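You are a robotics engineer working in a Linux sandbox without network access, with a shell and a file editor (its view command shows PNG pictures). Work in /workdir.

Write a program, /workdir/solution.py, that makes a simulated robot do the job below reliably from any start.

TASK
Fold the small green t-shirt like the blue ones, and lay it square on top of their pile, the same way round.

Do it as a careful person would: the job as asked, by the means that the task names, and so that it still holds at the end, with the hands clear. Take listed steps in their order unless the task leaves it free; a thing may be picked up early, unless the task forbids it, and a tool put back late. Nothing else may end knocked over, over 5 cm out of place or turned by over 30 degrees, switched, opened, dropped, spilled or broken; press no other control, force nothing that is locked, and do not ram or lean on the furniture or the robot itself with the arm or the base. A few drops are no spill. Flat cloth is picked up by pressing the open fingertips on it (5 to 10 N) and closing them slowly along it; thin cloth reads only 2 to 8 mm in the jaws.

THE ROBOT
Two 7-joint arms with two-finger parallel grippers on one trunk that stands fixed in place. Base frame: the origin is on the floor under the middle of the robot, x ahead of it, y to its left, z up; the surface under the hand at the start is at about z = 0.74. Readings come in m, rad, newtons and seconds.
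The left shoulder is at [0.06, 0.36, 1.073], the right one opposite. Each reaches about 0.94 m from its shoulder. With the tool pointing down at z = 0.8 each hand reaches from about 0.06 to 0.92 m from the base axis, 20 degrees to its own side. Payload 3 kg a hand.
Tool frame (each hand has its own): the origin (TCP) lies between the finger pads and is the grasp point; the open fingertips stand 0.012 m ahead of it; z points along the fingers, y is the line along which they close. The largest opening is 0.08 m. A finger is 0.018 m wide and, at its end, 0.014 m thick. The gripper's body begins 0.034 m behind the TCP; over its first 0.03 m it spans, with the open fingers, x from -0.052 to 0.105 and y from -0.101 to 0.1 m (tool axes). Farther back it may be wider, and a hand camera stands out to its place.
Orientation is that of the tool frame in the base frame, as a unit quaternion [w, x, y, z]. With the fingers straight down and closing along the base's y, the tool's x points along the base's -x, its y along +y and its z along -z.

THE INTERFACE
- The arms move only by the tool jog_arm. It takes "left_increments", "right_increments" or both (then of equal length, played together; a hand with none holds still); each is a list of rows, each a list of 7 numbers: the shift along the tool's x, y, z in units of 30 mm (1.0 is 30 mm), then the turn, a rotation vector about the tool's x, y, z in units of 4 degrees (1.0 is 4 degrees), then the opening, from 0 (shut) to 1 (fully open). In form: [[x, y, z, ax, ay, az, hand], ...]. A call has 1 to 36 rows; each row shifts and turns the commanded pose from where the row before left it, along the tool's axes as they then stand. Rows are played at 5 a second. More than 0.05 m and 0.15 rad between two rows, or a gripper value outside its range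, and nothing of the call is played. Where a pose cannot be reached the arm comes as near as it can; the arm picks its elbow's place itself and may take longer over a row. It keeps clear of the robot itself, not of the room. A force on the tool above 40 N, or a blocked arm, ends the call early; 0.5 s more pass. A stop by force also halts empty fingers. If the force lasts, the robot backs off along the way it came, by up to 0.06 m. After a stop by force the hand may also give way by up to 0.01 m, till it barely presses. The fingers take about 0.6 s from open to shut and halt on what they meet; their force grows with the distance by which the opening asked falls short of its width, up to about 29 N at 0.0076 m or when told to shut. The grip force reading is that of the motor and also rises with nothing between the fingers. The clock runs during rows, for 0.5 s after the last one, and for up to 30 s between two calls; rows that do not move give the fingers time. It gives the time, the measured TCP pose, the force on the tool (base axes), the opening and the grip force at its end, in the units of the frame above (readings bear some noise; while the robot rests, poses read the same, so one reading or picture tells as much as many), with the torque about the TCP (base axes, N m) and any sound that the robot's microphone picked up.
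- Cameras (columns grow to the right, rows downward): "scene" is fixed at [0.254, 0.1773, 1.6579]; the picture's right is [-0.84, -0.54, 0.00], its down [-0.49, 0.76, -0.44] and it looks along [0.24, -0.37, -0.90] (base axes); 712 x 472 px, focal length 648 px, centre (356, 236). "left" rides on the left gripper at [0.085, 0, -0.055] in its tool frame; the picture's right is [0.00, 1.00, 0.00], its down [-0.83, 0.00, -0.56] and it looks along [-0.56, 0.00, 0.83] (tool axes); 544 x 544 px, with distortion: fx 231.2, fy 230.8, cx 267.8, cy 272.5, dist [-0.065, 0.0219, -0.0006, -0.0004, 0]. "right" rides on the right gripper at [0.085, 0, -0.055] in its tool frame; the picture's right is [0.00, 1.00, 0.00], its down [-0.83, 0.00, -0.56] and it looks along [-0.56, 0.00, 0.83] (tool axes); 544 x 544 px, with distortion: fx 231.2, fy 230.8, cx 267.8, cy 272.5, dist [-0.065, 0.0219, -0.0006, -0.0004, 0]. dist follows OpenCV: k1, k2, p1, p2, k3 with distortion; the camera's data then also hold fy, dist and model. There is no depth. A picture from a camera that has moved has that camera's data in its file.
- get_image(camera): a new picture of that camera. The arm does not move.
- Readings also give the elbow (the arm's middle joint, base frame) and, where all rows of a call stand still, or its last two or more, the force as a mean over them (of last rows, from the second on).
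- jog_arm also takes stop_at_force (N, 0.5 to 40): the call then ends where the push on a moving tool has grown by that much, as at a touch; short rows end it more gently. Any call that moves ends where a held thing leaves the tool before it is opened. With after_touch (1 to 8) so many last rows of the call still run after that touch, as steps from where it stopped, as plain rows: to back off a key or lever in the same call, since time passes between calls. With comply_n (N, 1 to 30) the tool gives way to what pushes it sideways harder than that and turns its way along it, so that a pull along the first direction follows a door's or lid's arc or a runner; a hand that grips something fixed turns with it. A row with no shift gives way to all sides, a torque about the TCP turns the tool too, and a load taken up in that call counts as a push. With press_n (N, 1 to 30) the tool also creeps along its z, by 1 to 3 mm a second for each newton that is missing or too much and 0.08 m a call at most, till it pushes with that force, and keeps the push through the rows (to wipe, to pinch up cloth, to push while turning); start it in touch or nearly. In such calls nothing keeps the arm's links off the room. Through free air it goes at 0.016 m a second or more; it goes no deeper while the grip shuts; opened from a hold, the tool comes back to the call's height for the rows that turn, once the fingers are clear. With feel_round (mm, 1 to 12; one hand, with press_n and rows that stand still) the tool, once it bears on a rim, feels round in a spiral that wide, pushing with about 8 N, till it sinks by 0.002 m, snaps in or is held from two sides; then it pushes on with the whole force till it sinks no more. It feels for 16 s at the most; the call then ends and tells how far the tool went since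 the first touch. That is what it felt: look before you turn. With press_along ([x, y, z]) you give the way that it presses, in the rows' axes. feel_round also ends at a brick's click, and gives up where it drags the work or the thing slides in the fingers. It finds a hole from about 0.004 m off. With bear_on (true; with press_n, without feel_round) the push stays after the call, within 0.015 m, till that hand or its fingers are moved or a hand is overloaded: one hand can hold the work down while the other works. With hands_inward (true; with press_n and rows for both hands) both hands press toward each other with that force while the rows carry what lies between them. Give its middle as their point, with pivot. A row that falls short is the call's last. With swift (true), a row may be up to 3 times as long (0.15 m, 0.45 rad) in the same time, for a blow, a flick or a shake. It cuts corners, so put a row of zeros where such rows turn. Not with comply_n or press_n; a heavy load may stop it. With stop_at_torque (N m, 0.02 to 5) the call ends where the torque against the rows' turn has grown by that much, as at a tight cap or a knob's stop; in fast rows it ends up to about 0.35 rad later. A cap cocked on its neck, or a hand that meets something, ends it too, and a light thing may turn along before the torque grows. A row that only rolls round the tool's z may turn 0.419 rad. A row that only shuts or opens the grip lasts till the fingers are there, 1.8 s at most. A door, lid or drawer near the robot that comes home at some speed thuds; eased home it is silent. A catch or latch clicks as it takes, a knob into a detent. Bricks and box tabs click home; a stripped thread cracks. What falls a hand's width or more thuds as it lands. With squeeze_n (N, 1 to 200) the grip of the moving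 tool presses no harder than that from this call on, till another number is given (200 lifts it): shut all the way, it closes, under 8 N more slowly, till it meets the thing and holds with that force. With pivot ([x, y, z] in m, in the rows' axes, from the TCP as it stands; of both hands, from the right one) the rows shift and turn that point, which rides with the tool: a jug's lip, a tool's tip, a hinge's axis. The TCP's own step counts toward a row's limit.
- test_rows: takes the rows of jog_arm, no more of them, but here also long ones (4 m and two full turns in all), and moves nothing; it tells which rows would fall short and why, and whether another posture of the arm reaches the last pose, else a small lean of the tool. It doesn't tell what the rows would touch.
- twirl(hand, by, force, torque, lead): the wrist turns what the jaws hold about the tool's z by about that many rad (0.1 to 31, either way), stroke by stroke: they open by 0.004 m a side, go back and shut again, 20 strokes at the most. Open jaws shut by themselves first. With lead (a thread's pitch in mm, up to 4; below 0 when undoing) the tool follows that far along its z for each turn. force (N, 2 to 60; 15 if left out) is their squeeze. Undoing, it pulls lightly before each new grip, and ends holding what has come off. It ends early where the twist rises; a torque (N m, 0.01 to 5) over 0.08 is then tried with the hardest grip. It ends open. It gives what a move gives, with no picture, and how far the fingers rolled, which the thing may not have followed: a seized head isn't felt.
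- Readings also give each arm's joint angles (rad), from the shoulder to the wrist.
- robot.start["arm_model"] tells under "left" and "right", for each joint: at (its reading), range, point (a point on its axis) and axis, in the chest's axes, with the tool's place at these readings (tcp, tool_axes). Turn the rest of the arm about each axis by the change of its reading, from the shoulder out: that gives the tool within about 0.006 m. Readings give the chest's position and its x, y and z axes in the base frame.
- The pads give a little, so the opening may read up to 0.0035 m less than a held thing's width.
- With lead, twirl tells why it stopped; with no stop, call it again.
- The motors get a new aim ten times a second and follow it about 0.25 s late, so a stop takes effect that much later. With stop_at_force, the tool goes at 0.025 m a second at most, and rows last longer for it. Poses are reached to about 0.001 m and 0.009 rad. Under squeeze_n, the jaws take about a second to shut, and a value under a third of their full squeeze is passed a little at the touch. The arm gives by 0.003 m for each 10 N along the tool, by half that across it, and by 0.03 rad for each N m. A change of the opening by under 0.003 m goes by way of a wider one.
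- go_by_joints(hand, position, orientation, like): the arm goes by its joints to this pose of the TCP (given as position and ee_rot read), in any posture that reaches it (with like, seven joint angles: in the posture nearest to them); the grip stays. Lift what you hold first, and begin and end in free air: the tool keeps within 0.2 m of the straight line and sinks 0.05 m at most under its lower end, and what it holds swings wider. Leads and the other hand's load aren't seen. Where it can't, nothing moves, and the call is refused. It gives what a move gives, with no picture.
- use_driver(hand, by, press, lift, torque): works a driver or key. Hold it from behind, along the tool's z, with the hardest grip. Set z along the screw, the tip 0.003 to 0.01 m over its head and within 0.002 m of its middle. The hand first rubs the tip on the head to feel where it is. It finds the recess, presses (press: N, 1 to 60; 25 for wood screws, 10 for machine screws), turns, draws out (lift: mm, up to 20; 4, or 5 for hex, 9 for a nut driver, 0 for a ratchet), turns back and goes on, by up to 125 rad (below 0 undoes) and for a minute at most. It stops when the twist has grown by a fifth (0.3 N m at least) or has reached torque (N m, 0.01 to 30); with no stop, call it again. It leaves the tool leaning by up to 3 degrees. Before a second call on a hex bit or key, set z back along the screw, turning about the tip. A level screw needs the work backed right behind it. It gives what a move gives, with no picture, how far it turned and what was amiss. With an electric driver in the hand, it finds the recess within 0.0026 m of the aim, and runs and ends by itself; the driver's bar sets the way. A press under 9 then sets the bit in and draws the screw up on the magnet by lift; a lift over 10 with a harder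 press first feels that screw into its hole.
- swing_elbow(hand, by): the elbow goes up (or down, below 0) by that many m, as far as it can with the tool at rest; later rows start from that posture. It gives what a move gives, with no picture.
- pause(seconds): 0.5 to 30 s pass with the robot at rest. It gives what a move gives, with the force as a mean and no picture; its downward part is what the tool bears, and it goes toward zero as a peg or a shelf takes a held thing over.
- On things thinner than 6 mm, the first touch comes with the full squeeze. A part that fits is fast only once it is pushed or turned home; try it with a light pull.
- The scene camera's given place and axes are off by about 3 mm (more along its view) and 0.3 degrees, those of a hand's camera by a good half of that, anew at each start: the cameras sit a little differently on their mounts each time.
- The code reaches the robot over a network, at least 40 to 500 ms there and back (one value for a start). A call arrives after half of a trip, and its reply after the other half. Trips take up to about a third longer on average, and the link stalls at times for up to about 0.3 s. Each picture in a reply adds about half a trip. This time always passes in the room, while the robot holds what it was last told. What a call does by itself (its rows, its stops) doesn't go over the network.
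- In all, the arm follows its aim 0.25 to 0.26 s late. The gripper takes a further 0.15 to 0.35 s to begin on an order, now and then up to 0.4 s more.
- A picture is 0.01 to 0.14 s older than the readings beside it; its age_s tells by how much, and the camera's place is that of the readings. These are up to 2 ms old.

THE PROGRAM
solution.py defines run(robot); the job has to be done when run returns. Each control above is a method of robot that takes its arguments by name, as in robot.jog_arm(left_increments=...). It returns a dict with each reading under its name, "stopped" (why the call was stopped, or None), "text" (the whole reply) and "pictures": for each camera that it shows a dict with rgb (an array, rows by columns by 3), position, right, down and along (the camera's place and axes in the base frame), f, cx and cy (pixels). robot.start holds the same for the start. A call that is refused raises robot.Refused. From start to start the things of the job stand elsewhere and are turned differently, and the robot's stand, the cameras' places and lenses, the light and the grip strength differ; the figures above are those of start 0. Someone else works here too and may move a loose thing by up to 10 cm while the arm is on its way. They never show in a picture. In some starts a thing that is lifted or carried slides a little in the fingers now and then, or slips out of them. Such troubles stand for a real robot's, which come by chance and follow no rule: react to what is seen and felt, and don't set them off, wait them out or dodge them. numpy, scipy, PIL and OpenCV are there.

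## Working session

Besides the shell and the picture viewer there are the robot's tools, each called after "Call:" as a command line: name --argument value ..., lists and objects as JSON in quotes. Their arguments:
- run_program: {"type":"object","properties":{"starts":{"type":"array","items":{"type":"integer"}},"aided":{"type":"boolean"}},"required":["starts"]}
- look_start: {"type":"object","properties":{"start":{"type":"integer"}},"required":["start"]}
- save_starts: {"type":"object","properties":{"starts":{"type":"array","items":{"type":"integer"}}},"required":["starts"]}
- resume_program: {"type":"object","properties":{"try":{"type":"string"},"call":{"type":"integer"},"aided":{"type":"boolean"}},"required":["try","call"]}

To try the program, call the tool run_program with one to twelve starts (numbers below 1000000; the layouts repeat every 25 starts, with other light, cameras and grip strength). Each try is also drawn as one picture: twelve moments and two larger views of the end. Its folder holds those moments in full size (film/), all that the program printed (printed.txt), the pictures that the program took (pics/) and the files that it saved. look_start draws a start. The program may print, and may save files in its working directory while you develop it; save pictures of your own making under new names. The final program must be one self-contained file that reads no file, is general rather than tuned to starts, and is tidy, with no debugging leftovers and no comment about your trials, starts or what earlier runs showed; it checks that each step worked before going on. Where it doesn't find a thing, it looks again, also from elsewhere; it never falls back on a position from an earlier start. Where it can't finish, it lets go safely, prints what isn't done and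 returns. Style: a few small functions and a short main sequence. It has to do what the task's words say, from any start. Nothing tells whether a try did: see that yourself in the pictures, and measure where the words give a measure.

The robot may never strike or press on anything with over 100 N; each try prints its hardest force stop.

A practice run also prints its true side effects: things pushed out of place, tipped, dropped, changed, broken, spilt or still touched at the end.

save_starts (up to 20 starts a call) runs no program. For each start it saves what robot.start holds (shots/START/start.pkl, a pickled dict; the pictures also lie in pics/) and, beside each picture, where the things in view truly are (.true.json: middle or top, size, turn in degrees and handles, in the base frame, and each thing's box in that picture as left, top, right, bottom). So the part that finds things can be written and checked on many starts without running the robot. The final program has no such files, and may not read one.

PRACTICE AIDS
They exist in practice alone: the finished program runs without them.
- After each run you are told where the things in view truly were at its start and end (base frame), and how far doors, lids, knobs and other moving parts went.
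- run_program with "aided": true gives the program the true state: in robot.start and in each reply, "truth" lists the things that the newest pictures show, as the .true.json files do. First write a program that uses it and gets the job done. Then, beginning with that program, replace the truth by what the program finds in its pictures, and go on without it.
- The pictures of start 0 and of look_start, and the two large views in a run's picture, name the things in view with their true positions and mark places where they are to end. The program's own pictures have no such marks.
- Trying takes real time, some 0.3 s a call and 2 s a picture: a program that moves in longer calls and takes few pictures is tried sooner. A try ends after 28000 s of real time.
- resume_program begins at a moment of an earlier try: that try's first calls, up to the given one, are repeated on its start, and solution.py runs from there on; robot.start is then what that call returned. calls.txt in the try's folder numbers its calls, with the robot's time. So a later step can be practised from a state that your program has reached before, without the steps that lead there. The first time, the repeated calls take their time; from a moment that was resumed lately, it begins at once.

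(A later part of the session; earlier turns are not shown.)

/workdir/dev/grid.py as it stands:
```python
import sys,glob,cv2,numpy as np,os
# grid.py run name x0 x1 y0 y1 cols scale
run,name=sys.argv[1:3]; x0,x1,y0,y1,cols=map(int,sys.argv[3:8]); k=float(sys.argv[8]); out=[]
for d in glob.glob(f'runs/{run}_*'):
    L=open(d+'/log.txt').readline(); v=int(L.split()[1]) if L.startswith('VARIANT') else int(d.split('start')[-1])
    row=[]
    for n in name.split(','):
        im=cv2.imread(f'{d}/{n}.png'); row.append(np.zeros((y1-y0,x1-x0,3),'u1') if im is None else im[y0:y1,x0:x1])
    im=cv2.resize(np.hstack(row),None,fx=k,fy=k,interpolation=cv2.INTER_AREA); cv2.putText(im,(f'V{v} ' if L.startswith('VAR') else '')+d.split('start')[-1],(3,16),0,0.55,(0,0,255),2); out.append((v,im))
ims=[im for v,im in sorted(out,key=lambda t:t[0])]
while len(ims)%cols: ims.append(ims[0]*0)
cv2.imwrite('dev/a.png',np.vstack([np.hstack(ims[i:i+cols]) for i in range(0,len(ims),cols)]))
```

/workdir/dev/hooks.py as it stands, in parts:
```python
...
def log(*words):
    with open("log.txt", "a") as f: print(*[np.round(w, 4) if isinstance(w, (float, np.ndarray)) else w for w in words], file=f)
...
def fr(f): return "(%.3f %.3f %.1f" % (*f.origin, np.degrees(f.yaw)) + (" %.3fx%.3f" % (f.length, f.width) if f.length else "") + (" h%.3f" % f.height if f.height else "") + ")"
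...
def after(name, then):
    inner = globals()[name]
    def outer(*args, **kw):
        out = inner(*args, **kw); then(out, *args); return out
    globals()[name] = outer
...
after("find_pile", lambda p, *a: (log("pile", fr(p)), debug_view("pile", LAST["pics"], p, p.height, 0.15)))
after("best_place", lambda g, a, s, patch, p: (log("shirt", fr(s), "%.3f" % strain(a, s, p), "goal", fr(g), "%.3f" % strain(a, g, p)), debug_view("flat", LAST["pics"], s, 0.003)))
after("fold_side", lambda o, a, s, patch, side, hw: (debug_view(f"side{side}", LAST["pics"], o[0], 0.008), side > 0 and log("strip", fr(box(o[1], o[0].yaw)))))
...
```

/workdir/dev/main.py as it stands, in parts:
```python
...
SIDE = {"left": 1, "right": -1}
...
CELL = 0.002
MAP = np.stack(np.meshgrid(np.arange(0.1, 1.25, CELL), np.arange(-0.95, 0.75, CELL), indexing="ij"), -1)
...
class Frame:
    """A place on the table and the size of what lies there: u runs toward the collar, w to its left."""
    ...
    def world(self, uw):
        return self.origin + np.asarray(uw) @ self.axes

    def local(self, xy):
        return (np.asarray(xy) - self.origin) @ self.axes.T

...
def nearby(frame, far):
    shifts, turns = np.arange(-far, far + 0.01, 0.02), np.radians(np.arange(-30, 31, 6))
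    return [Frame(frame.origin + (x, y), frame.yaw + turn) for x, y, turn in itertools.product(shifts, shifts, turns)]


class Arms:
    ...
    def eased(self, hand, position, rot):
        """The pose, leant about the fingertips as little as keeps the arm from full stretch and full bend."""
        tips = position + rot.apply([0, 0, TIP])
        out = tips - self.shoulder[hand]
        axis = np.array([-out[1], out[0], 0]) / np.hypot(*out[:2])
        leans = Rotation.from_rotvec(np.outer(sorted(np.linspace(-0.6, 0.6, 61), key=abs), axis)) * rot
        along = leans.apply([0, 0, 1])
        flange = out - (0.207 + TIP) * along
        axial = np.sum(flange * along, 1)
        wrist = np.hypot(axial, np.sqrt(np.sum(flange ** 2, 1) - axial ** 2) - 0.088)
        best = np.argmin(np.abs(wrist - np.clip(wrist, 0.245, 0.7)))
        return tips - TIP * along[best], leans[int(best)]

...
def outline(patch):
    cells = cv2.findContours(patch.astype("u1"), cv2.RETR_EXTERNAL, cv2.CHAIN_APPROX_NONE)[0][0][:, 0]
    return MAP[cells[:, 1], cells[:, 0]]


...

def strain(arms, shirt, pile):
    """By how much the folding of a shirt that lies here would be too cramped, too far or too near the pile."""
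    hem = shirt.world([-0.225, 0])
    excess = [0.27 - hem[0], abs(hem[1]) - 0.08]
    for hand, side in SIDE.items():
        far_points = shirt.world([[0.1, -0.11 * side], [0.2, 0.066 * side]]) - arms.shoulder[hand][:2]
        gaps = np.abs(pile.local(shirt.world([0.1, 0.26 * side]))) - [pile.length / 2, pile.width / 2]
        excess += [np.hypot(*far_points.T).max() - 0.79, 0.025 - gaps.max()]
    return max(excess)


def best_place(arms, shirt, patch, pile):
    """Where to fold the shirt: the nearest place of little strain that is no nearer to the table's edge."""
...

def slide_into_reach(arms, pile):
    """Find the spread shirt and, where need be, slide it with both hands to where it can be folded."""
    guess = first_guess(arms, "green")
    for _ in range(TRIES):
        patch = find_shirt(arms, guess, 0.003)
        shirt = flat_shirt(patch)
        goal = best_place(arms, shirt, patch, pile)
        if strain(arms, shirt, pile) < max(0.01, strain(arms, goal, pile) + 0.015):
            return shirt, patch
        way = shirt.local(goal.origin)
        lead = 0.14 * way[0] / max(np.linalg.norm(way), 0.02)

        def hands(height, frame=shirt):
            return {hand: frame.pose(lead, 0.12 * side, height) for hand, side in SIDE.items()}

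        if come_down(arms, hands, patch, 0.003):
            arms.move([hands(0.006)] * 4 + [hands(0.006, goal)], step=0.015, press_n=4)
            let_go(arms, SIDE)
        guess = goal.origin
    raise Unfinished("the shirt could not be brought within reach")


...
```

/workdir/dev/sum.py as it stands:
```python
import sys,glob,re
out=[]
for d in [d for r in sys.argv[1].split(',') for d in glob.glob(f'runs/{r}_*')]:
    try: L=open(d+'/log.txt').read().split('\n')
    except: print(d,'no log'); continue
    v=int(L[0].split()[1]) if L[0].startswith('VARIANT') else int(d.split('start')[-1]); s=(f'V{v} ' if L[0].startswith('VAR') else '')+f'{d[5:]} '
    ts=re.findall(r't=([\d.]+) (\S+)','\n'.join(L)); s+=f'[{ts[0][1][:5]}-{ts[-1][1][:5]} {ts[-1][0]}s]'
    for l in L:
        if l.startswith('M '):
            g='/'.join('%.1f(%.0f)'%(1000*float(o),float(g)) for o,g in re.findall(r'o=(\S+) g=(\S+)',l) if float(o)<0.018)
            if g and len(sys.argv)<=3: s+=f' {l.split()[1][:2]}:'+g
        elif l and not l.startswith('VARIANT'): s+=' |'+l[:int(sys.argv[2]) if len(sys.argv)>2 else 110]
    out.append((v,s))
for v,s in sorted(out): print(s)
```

View /workdir/runs/014_start10/film.png

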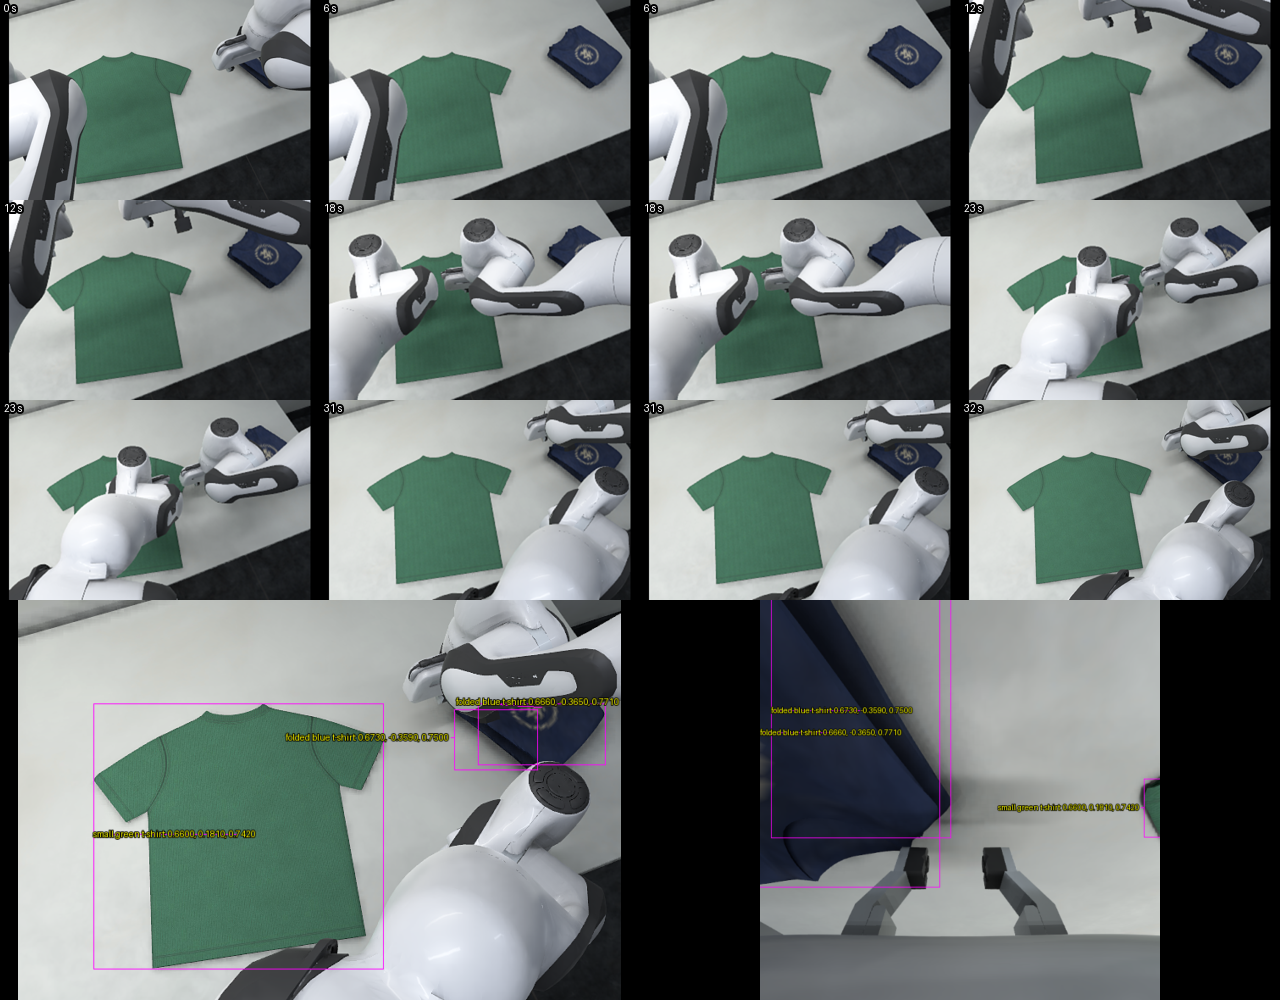

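```bash
cd /workdir; python3 - <<'EOF'
s = open('dev/main.py').read()
a = s.index('def strain('); b = s.index('def slide_into_reach')
s = s[:a] + '''def strain(arms, shirt):
    """By how much the folding of a shirt that lies here would be too cramped or too far for the arms."""
    hem = shirt.world([-0.225, 0])
    excess = [0.27 - hem[0], abs(hem[1]) - 0.08]
    for hand, side in SIDE.items():
        sleeve_end, shoulder = shirt.world([[0.1, -0.11 * side], [0.2, 0.066 * side]]) - arms.shoulder[hand][:2]
        excess += [np.hypot(*sleeve_end) - 0.81, np.hypot(*shoulder) - 0.78]
    return max(excess)


def better_place(arms, shirt, patch, pile):
    """A place of less strain, clear of the pile and no nearer to the table's edge; None if the shirt may stay."""
    edge = shirt.local(outline(patch))[::5]
    nearest = shirt.world(edge)[:, 0].min() - 0.002

    def clearance(place):
        return (np.abs(pile.local(place.world(edge))) - [pile.length / 2, pile.width / 2]).max(1).min()

    def cost(place):
        way = np.hypot(np.hypot(*place.origin - shirt.origin), 0.3 * (place.yaw - shirt.yaw))
        return max(strain(arms, place), -0.015) + 0.1 * way

    places = [p for p in nearby(shirt, 0.2) if p.world(edge)[:, 0].min() > nearest and clearance(p) > 0.04]
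    goal = min(places, key=cost, default=shirt)
    may_stay = clearance(shirt) > 0.025 and strain(arms, shirt) < max(0.01, strain(arms, goal) + 0.015)
    return None if may_stay else goal


''' + s[b:]
s = s.replace('''        goal = best_place(arms, shirt, patch, pile)
        if strain(arms, shirt, pile) < max(0.01, strain(arms, goal, pile) + 0.015):
''', '''        goal = better_place(arms, shirt, patch, pile)
        if goal is None:
''')
s = s.replace("np.clip(wrist, 0.245, 0.7)", "np.clip(wrist, 0.245, 0.708)")
open('dev/main.py','w').write(s)
h = open('dev/hooks.py').read()
h = h.replace('''after("best_place", lambda g, a, s, patch, p: (log("shirt", fr(s), "%.3f" % strain(a, s, p), "goal", fr(g), "%.3f" % strain(a, g, p))''', '''after("better_place", lambda g, a, s, patch, p: (log("shirt", fr(s), "%.3f" % strain(a, s), *(["goal", fr(g), "%.3f" % strain(a, g)] if g else []))''')
open('dev/hooks.py','w').write(h)
EOF
cat > dev/t4.py <<'EOF'
import sys,json,pickle,time
sys.path.insert(0,'dev')
from main import *
class A: shoulder={'left':np.array([.06,.36,1.07]),'right':np.array([.06,-.36,1.07])}
half=np.array([[-.222,.167],[.06,.167],[.04,.22],[.115,.262],[.18,.17],[.222,.05]]); poly=np.vstack([half,half[::-1]*[1,-1]])
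for i in range(25):
    t=json.load(open(f'shots/{i}/pics/000_scene.true.json'))['things']
    C=np.array(t[0]['corners'])[:,:2]
    hem=C[np.argsort(C[:,0])[:2]]; hem=hem[np.argsort(hem[:,1])]
    W=(hem[1]-hem[0])/np.linalg.norm(hem[1]-hem[0]); U=np.array([W[1],-W[0]]); shirt=Frame(hem.mean(0)+0.221*U,np.arctan2(U[1],U[0]))
    pile=Frame(t[1]['centre'][:2],np.radians(t[1]['yaw']+90),0.217,0.175)
    m = np.zeros(MAP.shape[:2], "u1"); cv2.fillPoly(m, [np.round((shirt.world(poly) - MAP[0, 0]) / CELL).astype("i4")[:, ::-1].copy()], 1)
    t0=time.time(); g=better_place(A,shirt,m>0,pile)
    cl=(np.abs(pile.local(outline(m>0))) - [pile.length / 2, pile.width / 2]).max(1).min()
    print(i,shirt.origin.round(3),'%.0f'%np.degrees(shirt.yaw),'strain %.3f clear %.3f'%(strain(A,shirt),cl),(g.origin.round(3),'%.0f'%np.degrees(g.yaw),'%.3f'%strain(A,g)) if g else '','%.1f'%(time.time()-t0))
EOF
python3 dev/t4.py; cat dev/main.py dev/hooks.py > solution.py; python3 -c "import solution"
```

```text
0 [0.485 0.05 ] -8 strain 0.007 clear 0.131  0.4
1 [0.501 0.054] -2 strain -0.006 clear 0.048  0.4
2 [0.532 0.006] -4 strain -0.037 clear 0.081  0.5
3 [0.484 0.131] 8 strain 0.018 clear 0.123 (array([0.524, 0.071]), '2', '-0.017') 0.5
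4 [ 0.548 -0.023] 15 strain 0.000 clear 0.167  0.5
5 [0.574 0.098] 16 strain 0.073 clear 0.149 (array([0.554, 0.038]), '-2', '-0.015') 0.5
6 [0.499 0.072] -2 strain -0.001 clear 0.024  0.4
7 [0.616 0.093] -19 strain 0.088 clear 0.083 (array([0.576, 0.013]), '-1', '-0.005') 0.5
8 [0.532 0.047] 16 strain 0.010 clear 0.127 (array([0.532, 0.007]), '10', '-0.021') 0.6
9 [0.465 0.037] -2 strain 0.029 clear 0.042 (array([0.525, 0.037]), '-2', '-0.031') 0.4
10 [0.649 0.183] -12 strain 0.151 clear 0.137 (array([0.649, 0.083]), '-12', '0.076') 0.5
11 [ 0.534 -0.025] 3 strain -0.039 clear 0.134  0.5
12 [0.448 0.116] 2 strain 0.047 clear 0.090 (array([0.508, 0.076]), '8', '-0.014') 0.4
13 [0.491 0.005] -6 strain 0.002 clear 0.082  0.4
14 [0.474 0.   ] 2 strain 0.020 clear 0.101 (array([0.514, 0.   ]), '2', '-0.020') 0.5
15 [ 0.535 -0.073] 16 strain 0.054 clear 0.124 (array([ 0.535, -0.013]), '10', '-0.028') 0.4
16 [0.587 0.106] 7 strain 0.066 clear 0.111 (array([0.587, 0.066]), '-5', '0.016') 0.4
17 [0.516 0.03 ] -11 strain -0.006 clear 0.163  0.4
18 [0.475 0.042] -1 strain 0.019 clear 0.165 (array([0.515, 0.042]), '-1', '-0.021') 0.4
19 [0.544 0.122] 1 strain 0.038 clear 0.197 (array([0.544, 0.042]), '1', '-0.015') 0.4
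20 [0.533 0.006] 14 strain -0.012 clear 0.074  0.5
21 [0.459 0.031] 2 strain 0.036 clear 0.061 (array([0.519, 0.031]), '2', '-0.024') 0.4
22 [0.526 0.025] 3 strain -0.031 clear 0.191  0.4
23 [0.511 0.073] -6 strain 0.015 clear 0.130 (array([0.511, 0.053]), '0', '-0.016') 0.5
24 [0.538 0.095] -9 strain 0.051 clear 0.141 (array([0.538, 0.035]), '-3', '-0.033') 0.8
```

Call:
run_program --starts '[310,307,316,305,315,312,303,309,300,320,324,323]'

```text
start 310: the program ran to its end; ended at 187 s after 93 calls; force stops 0; side effects: none; picture: runs/015_start310/film.png
truly, at the start (base frame, m): small green t-shirt middle [0.66, 0.181, 0.742]
truly, at the end (base frame, m): small green t-shirt middle [0.714, 0.051, 0.746]
Not done: the shirt is not folded in half

start 307: the program ran to its end; ended at 155 s after 83 calls; force stops 0; side effects: none; picture: runs/015_start307/film.png
truly, at the start (base frame, m): small green t-shirt middle [0.626, 0.09, 0.742]; folded blue t-shirt middle [0.497, -0.37, 0.771], turned -87.0 degrees; folded blue t-shirt middle [0.509, -0.364, 0.75], turned -89.0 degrees
truly, at the end (base frame, m): small green t-shirt middle [0.483, -0.368, 0.793]; folded blue t-shirt middle [0.48, -0.371, 0.771], turned -87.0 degrees; folded blue t-shirt middle [0.505, -0.364, 0.75], turned -89.0 degrees
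The green shirt lies folded on the pile.

start 316: the program ran to its end; ended at 150 s after 86 calls; force stops 0; side effects: none; picture: runs/015_start316/film.png
truly, at the start (base frame, m): small green t-shirt middle [0.597, 0.107, 0.742]; folded blue t-shirt middle [0.636, -0.351, 0.771], turned -122.0 degrees; folded blue t-shirt middle [0.644, -0.348, 0.75], turned -125.0 degrees
truly, at the end (base frame, m): small green t-shirt middle [0.624, -0.349, 0.792]; folded blue t-shirt middle [0.59, -0.321, 0.771], turned -124.0 degrees; folded blue t-shirt middle [0.631, -0.341, 0.75], turned -126.0 degrees
The green shirt lies folded on the pile.

start 305: the program ran to its end; ended at 149 s after 85 calls; force stops 0; side effects: none; picture: runs/015_start305/film.png
truly, at the start (base frame, m): small green t-shirt middle [0.584, 0.101, 0.742]; folded blue t-shirt middle [0.486, -0.383, 0.771], turned -80.0 degrees; folded blue t-shirt middle [0.496, -0.371, 0.75], turned -83.0 degrees
truly, at the end (base frame, m): small green t-shirt middle [0.469, -0.384, 0.794]; folded blue t-shirt middle [0.483, -0.384, 0.771], turned -80.0 degrees; folded blue t-shirt middle [0.496, -0.371, 0.75], turned -83.0 degrees
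The green shirt lies folded on the pile.

start 315: the program ran to its end; ended at 155 s after 85 calls; force stops 0; side effects: none; picture: runs/015_start315/film.png
truly, at the start (base frame, m): small green t-shirt middle [0.545, -0.069, 0.742]; folded blue t-shirt middle [0.498, -0.54, 0.771], turned -57.0 degrees; folded blue t-shirt middle [0.503, -0.534, 0.75], turned -60.0 degrees
truly, at the end (base frame, m): small green t-shirt middle [0.482, -0.544, 0.795]; folded blue t-shirt middle [0.498, -0.54, 0.771], turned -57.0 degrees; folded blue t-shirt middle [0.503, -0.534, 0.75], turned -60.0 degrees
The green shirt lies folded on the pile.

start 312: the program ran to its end; ended at 148 s after 83 calls; force stops 0; side effects: none; picture: runs/015_start312/film.png
truly, at the start (base frame, m): small green t-shirt middle [0.458, 0.116, 0.742]; folded blue t-shirt middle [0.414, -0.361, 0.771], turned -70.0 degrees; folded blue t-shirt middle [0.422, -0.352, 0.75], turned -72.0 degrees
truly, at the end (base frame, m): small green t-shirt middle [0.408, -0.366, 0.791]; folded blue t-shirt middle [0.449, -0.344, 0.771], turned -68.0 degrees; folded blue t-shirt middle [0.447, -0.341, 0.75], turned -71.0 degrees
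The green shirt lies folded on the pile.

start 303: the program ran to its end; ended at 166 s after 86 calls; force stops 0; side effects: none; picture: runs/015_start303/film.png
truly, at the start (base frame, m): small green t-shirt middle [0.494, 0.133, 0.742]; folded blue t-shirt middle [0.531, -0.332, 0.771], turned -111.0 degrees; folded blue t-shirt middle [0.54, -0.328, 0.75], turned -114.0 degrees
truly, at the end (base frame, m): small green t-shirt middle [0.519, -0.324, 0.794]; folded blue t-shirt middle [0.529, -0.331, 0.771], turned -111.0 degrees; folded blue t-shirt middle [0.54, -0.328, 0.75], turned -114.0 degrees
The green shirt lies folded on the pile.

start 309: the program ran to its end; ended at 146 s after 83 calls; force stops 0; side effects: none; picture: runs/015_start309/film.png
truly, at the start (base frame, m): small green t-shirt middle [0.476, 0.037, 0.742]; folded blue t-shirt middle [0.457, -0.377, 0.771], turned -81.0 degrees; folded blue t-shirt middle [0.468, -0.367, 0.75], turned -84.0 degrees
truly, at the end (base frame, m): small green t-shirt middle [0.43, -0.381, 0.793]; folded blue t-shirt middle [0.452, -0.378, 0.771], turned -82.0 degrees; folded blue t-shirt middle [0.467, -0.367, 0.75], turned -84.0 degrees
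The green shirt lies folded on the pile.

start 300: the program ran to its end; ended at 131 s after 75 calls; force stops 0; side effects: none; picture: runs/015_start300/film.png
truly, at the start (base frame, m): small green t-shirt middle [0.496, 0.048, 0.742]; folded blue t-shirt middle [0.419, -0.398, 0.771], turned -115.0 degrees; folded blue t-shirt middle [0.428, -0.394, 0.75], turned -118.0 degrees
truly, at the end (base frame, m): small green t-shirt middle [0.401, -0.401, 0.794]; folded blue t-shirt middle [0.401, -0.389, 0.771], turned -117.0 degrees; folded blue t-shirt middle [0.426, -0.393, 0.75], turned -118.0 degrees
The green shirt lies folded on the pile.

start 320: the program ran to its end; ended at 144 s after 75 calls; force stops 0; side effects: none; picture: runs/015_start320/film.png
truly, at the start (base frame, m): small green t-shirt middle [0.543, 0.009, 0.742]; folded blue t-shirt middle [0.394, -0.386, 0.771], turned -105.0 degrees; folded blue t-shirt middle [0.404, -0.386, 0.75], turned -108.0 degrees
truly, at the end (base frame, m): small green t-shirt middle [0.381, -0.386, 0.793]; folded blue t-shirt middle [0.376, -0.38, 0.771], turned -105.0 degrees; folded blue t-shirt middle [0.403, -0.386, 0.75], turned -107.0 degrees
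The green shirt lies folded on the pile.

start 324: the program ran to its end; ended at 154 s after 86 calls; force stops 0; side effects: none; picture: runs/015_start324/film.png
truly, at the start (base frame, m): small green t-shirt middle [0.548, 0.093, 0.742]; folded blue t-shirt middle [0.532, -0.402, 0.771], turned -121.0 degrees; folded blue t-shirt middle [0.54, -0.399, 0.75], turned -123.0 degrees
truly, at the end (base frame, m): small green t-shirt middle [0.522, -0.401, 0.794]; folded blue t-shirt middle [0.528, -0.4, 0.771], turned -121.0 degrees; folded blue t-shirt middle [0.539, -0.399, 0.75], turned -123.0 degrees
The green shirt lies folded on the pile.

start 323: the program ran to its end; ended at 156 s after 83 calls; force stops 0; side effects: none; picture: runs/015_start323/film.png
truly, at the start (base frame, m): small green t-shirt middle [0.521, 0.073, 0.742]; folded blue t-shirt middle [0.412, -0.37, 0.771], turned -106.0 degrees; folded blue t-shirt middle [0.421, -0.369, 0.75], turned -109.0 degrees
truly, at the end (base frame, m): small green t-shirt middle [0.396, -0.364, 0.793]; folded blue t-shirt middle [0.411, -0.37, 0.771], turned -106.0 degrees; folded blue t-shirt middle [0.421, -0.369, 0.75], turned -109.0 degrees
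The green shirt lies folded on the pile.
```

```bash
cd /workdir; python3 dev/sum.py 015 200; python3 dev/grid.py 015 pushed,final 0 300 0 300 3 1.0
```

```text
015_start300 [21:00-21:22 130.6s] |pile (0.418 -0.400 -25.0 0.218x0.174 h0.034) |shirt (0.487 0.046 -7.8) 0.006 pi:3.6(27)/4.4(4) tu:3.5(27)/4.2(3) |hover True [151, 64, 12] pi:5.4(5)/4.1(4) tu:5.2(4)/3.9(4) |strip (0.477 0.045 -6.4 0.446x0.179) pi:1.9(27)/2.1(27) tu:1.9(27)/2.1(27) |packet (0.370 0.051 175.2 0.214x0.180) |pile (0.418 -0.400 -24.9 0.217x0.174 h0.034) |hover True [524, 52, 0] |pile (0.418 -0.400 -25.0 0.218x0.175 h0.034) |pushed (0.683 -0.527 -21.7 0.216x0.179) off [ 0.0773 -0.0089] 3.3 dr:7.1(4) dr:6.8(3) |final [-0.0093 -0.0073] -5.0 0.213x0.177
015_start303 [20:59-21:25 164.9s] |pile (0.529 -0.331 -20.6 0.217x0.175 h0.036) |shirt (0.484 0.131 8.6) 0.017 goal (0.524 0.071 2.6) -0.016 |shirt (0.524 0.069 2.5) -0.016 pi:2.4(31)/2.5(31) tu:2.4(31)/2.5(30) pi:2.8(28)/3.5(28) tu:2.8(28)/3.5(28) |strip (0.516 0.066 3.3 0.443x0.182) pi:1.6(31)/0.0(24) pi:2.7(31) tu:1.5(31)/2.7(31) |packet (0.396 0.057 179.4 0.230x0.192) |pile (0.529 -0.331 -20.7 0.217x0.175 h0.036) |hover True [1016, 580, 303] |pile (0.529 -0.331 -20.6 0.218x0.175 h0.034) |pushed (0.809 -0.429 -15.8 0.226x0.195) off [ 0.074  -0.0031] 4.7 dr:3.4(31) dr:3.6(31) |final [0.0004 0.0056] 3.1 0.237x0.194
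015_start305 [21:00-21:24 148.8s] |pile (0.482 -0.381 10.6 0.215x0.173 h0.036) |shirt (0.572 0.101 16.3) 0.074 goal (0.552 0.041 -1.7) -0.015 |shirt (0.542 0.048 2.5) -0.010 pi:4.1(24)/2.4(23) tu:4.1(23)/2.4(23) pi:3.2(23)/2.6(23) tu:2.9(23)/2.6(23) |strip (0.539 0.048 2.4 0.446x0.181) pi:2.1(23)/0.0(28) pi:2.5(23) tu:1.9(22)/2.2(22) |packet (0.420 0.039 181.7 0.235x0.185) |pile (0.482 -0.380 10.7 0.218x0.176 h0.032) |pile (0.481 -0.381 10.7 0.216x0.174 h0.034) |pushed (0.770 -0.316 14.2 0.231x0.184) off [0.0723 0.0033] 3.5 dr:3.5(37) dr:3.8(23) |final [-0.0033  0.0068] 3.9 0.229x0.183
015_start307 [21:00-21:24 154.5s] |pile (0.496 -0.369 3.9 0.216x0.175 h0.036) |shirt (0.618 0.092 -19.5) 0.087 goal (0.598 0.052 -7.5) 0.016 |shirt (0.598 0.053 -8.1) 0.017 pi:3.5(26)/2.9(26) tu:3.5(26)/2.8(25) pi:3.2(25)/2.8(25) tu:3.3(25)/2.7(25) |strip (0.593 0.053 -7.0 0.446x0.180) pi:1.2(25)/1.9(23) tu:1.2(25)/1.9(23) |packet (0.488 0.066 172.7 0.222x0.191) |pile (0.495 -0.369 3.8 0.217x0.175 h0.036) |pile (0.495 -0.370 3.7 0.216x0.175 h0.036) |pushed (0.788 -0.351 6.7 0.220x0.194) off [ 0.0754 -0.0058] 3.1 dr:3.1(42) dr:3.4(25) |final [-0.0052 -0.0005] -0.5 0.215x0.193
015_start309 [21:00-21:23 145.3s] |pile (0.455 -0.378 8.9 0.216x0.174 h0.034) |shirt (0.466 0.036 -1.6) 0.029 goal (0.526 0.036 -1.6) -0.031 |shirt (0.527 0.036 -1.7) -0.032 pi:2.2(21)/3.1(21) tu:2.2(21)/3.1(20) pi:3.1(18)/2.3(20) tu:3.6(20)/2.3(20) |strip (0.523 0.036 0.8 0.440x0.184) pi:2.1(20)/2.1(20) tu:2.1(19)/2.0(21) |packet (0.407 0.031 182.1 0.222x0.192) |pile (0.455 -0.378 9.2 0.215x0.174 h0.034) |hover True [520, 119, 4] |pile (0.455 -0.378 9.0 0.215x0.174 h0.034) |pushed (0.750 -0.332 12.1 0.221x0.194) off [ 0.0812 -0.0064] 3.2 |hover True [156, 8, 0] dr:4.2(21) dr:4.2(22) |final [-0.0122  0.0004] 0.3 0.220x0.193
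015_start310 [20:59-21:28 187.3s] |pile (0.663 -0.365 25.7 0.219x0.175 h0.036) |shirt (0.650 0.183 -12.3) 0.151 goal (0.650 0.083 -12.3) 0.077 |shirt (0.650 0.085 -12.5) 0.078 pi:1.9(42)/3.3(25) tu:2.2(26)/3.2(24) pi:3.2(26)/3.2(27) tu:3.2(26)/3.2(26) |FAIL turn_over:350 None ['right hand out of reach, approached as far as the arm can: row 4 (row 4: the arm would meet the other arm; short by 0.012 m and 0.0 rad)'] |strip (0.643 0.086 -10.1 0.448x0.182) pi:2.0(25)/0.0(32) pi:0.0(27) pi:0.0(0) |hover True [384, 108, 24] pi:2.4(27)/0.0(0) pi:0.0(32) pi:0.0(33) |hover True [104, 4, 0] pi:1.9(25)/0.1(32) pi:0.1(32) pi:0.0(9) |hover True [168, 32, 0] pi:2.1(25)/0.0(7) pi:0.0(13) pi:0.9(0)
015_start312 [21:00-21:26 147.7s] |pile (0.412 -0.367 20.9 0.219x0.175 h0.030) |shirt (0.447 0.110 1.5) 0.048 goal (0.507 0.070 7.5) -0.014 |shirt (0.507 0.070 7.1) -0.014 pi:3.4(23)/2.6(21) tu:3.4(22)/2.6(22) pi:4.3(21)/3.3(22) tu:4.3(20)/3.3(22) |strip (0.501 0.062 9.0 0.439x0.185) pi:2.0(21)/3.1(22) tu:2.0(21)/3.1(22) |packet (0.389 0.048 187.2 0.212x0.187) |pile (0.412 -0.366 21.0 0.217x0.176 h0.028) |hover True [580, 188, 12] |pile (0.412 -0.366 20.9 0.218x0.176 h0.028) |pushed (0.683 -0.270 23.7 0.216x0.185) off [ 0.0708 -0.012 ] 2.7 |hover True [119, 4, 0] dr:3.9(21) dr:3.3(21) |final [ 0.0052 -0.0033] -3.0 0.211x0.188
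015_start315 [20:59-21:25 154.9s] |pile (0.495 -0.542 33.1 0.218x0.175 h0.038) |shirt (0.534 -0.075 15.9) 0.056 goal (0.534 -0.015 9.9) -0.027 |shirt (0.537 -0.016 10.7) -0.023 pi:0.0(7)/2.9(23) pi:3.3(35) tu:3.6(22)/2.9(23) |hover True [276, 140, 52] pi:2.7(22)/3.5(21) tu:2.7(21)/3.5(21) |strip (0.529 -0.027 12.7 0.445x0.166) pi:1.6(21)/2.2(21) tu:1.6(20)/2.2(21) |packet (0.416 -0.053 191.2 0.222x0.174) |pile (0.494 -0.543 33.1 0.217x0.175 h0.038) |hover True [1272, 520, 156] |pile (0.495 -0.543 32.9 0.218x0.176 h0.036) |pushed (0.741 -0.383 35.7 0.219x0.179) off [ 0.0753 -0.0057] 2.8 dr:4.3(22) dr:4.3(22) |final [-0.0056  0.0044] 1.6 0.223x0.179
015_start316 [21:00-21:24 150.2s] |pile (0.636 -0.350 -31.9 0.218x0.175 h0.030) |shirt (0.588 0.103 6.7) 0.066 goal (0.588 0.043 -5.3) 0.008 |shirt (0.580 0.046 -1.9) 0.012 pi:3.6(28)/3.3(28) tu:3.6(28)/3.1(29) pi:3.2(28)/2.3(28) tu:3.2(28)/2.3(27) |strip (0.576 0.047 -0.5 0.447x0.184) pi:1.9(23)/0.0(18) pi:4.1(28) tu:1.9(23)/3.7(28) |packet (0.464 0.041 178.5 0.229x0.194) |pile (0.636 -0.351 -32.1 0.217x0.175 h0.030) |hover True [160, 12, 0] |pile (0.636 -0.350 -32.0 0.218x0.175 h0.030) |pushed (0.891 -0.506 -26.6 0.229x0.195) off [ 0.0754 -0.0081] 5.4 dr:3.5(26) dr:3.5(26) |final [-0.0037 -0.0031] -1.4 0.218x0.195
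015_start320 [21:00-21:21 143.3s] |pile (0.392 -0.388 -14.4 0.218x0.175 h0.034) |shirt (0.533 0.003 14.3) -0.013 pi:3.9(21)/2.7(21) tu:3.9(21)/2.6(20) pi:2.5(20)/2.5(21) tu:2.3(21)/2.5(21) |strip (0.528 -0.002 14.3 0.445x0.182) pi:2.0(20)/2.0(20) tu:1.6(21)/2.0(21) |packet (0.418 -0.028 194.0 0.220x0.187) |pile (0.392 -0.388 -14.5 0.215x0.173 h0.036) |hover True [396, 12, 0] |pile (0.392 -0.388 -14.6 0.216x0.174 h0.034) |pushed (0.677 -0.461 -9.5 0.222x0.184) off [ 0.0754 -0.0091] 5.1 dr:6.5(3) dr:3.9(21) |final [-0.0067 -0.0041] -0.9 0.226x0.180
015_start323 [21:00-21:25 155.3s] |pile (0.407 -0.369 -15.6 0.218x0.175 h0.036) |shirt (0.510 0.073 -5.6) 0.015 goal (0.510 0.053 0.4) -0.015 |shirt (0.510 0.054 -0.3) -0.015 pi:3.7(31)/2.7(31) tu:3.7(32)/2.7(31) pi:2.2(31)/2.6(31) tu:2.2(32)/2.6(30) |strip (0.502 0.054 0.7 0.446x0.179) pi:2.4(30)/2.2(31) tu:2.3(31)/2.2(31) |packet (0.387 0.055 180.3 0.222x0.188) |pile (0.406 -0.368 -15.9 0.218x0.176 h0.034) |pile (0.406 -0.369 -15.8 0.217x0.175 h0.036) |pushed (0.681 -0.446 -12.3 0.223x0.188) off [ 0.0656 -0.0066] 3.5 dr:2.9(30) dr:2.8(31) |final [-0.007   0.0018] 1.2 0.225x0.184
015_start324 [20:59-21:26 153.4s] |pile (0.530 -0.399 -30.7 0.216x0.174 h0.034) |shirt (0.537 0.096 -9.3) 0.052 goal (0.537 0.036 -3.3) -0.031 |shirt (0.536 0.036 -3.5) -0.030 pi:3.7(24)/3.4(5) tu:3.7(24)/2.8(4) pi:3.6(24)/2.6(24) tu:3.6(24)/2.7(24) |strip (0.527 0.036 -2.8 0.439x0.186) pi:2.0(24)/0.2(18) pi:3.9(24) tu:1.9(24)/3.9(24) |packet (0.426 0.029 176.3 0.206x0.193) |pile (0.530 -0.400 -30.6 0.216x0.174 h0.034) |pile (0.530 -0.399 -30.6 0.216x0.174 h0.034) |pushed (0.779 -0.544 -27.9 0.213x0.195) off [ 0.0736 -0.0024] 2.7 |hover True [439, 208, 64] dr:7.2(5) dr:4.2(24) |final [-0.0039 -0.0017] -0.7 0.218x0.199[ WARN:0@0.180] global loadsave.cpp:275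 findDecoder imread_('runs/015_start310/pushed.png'): can't open/read file: check file path/integrity
[ WARN:0@0.180] global loadsave.cpp:275 findDecoder imread_('runs/015_start310/final.png'): can't open/read file: check file path/integrity
```

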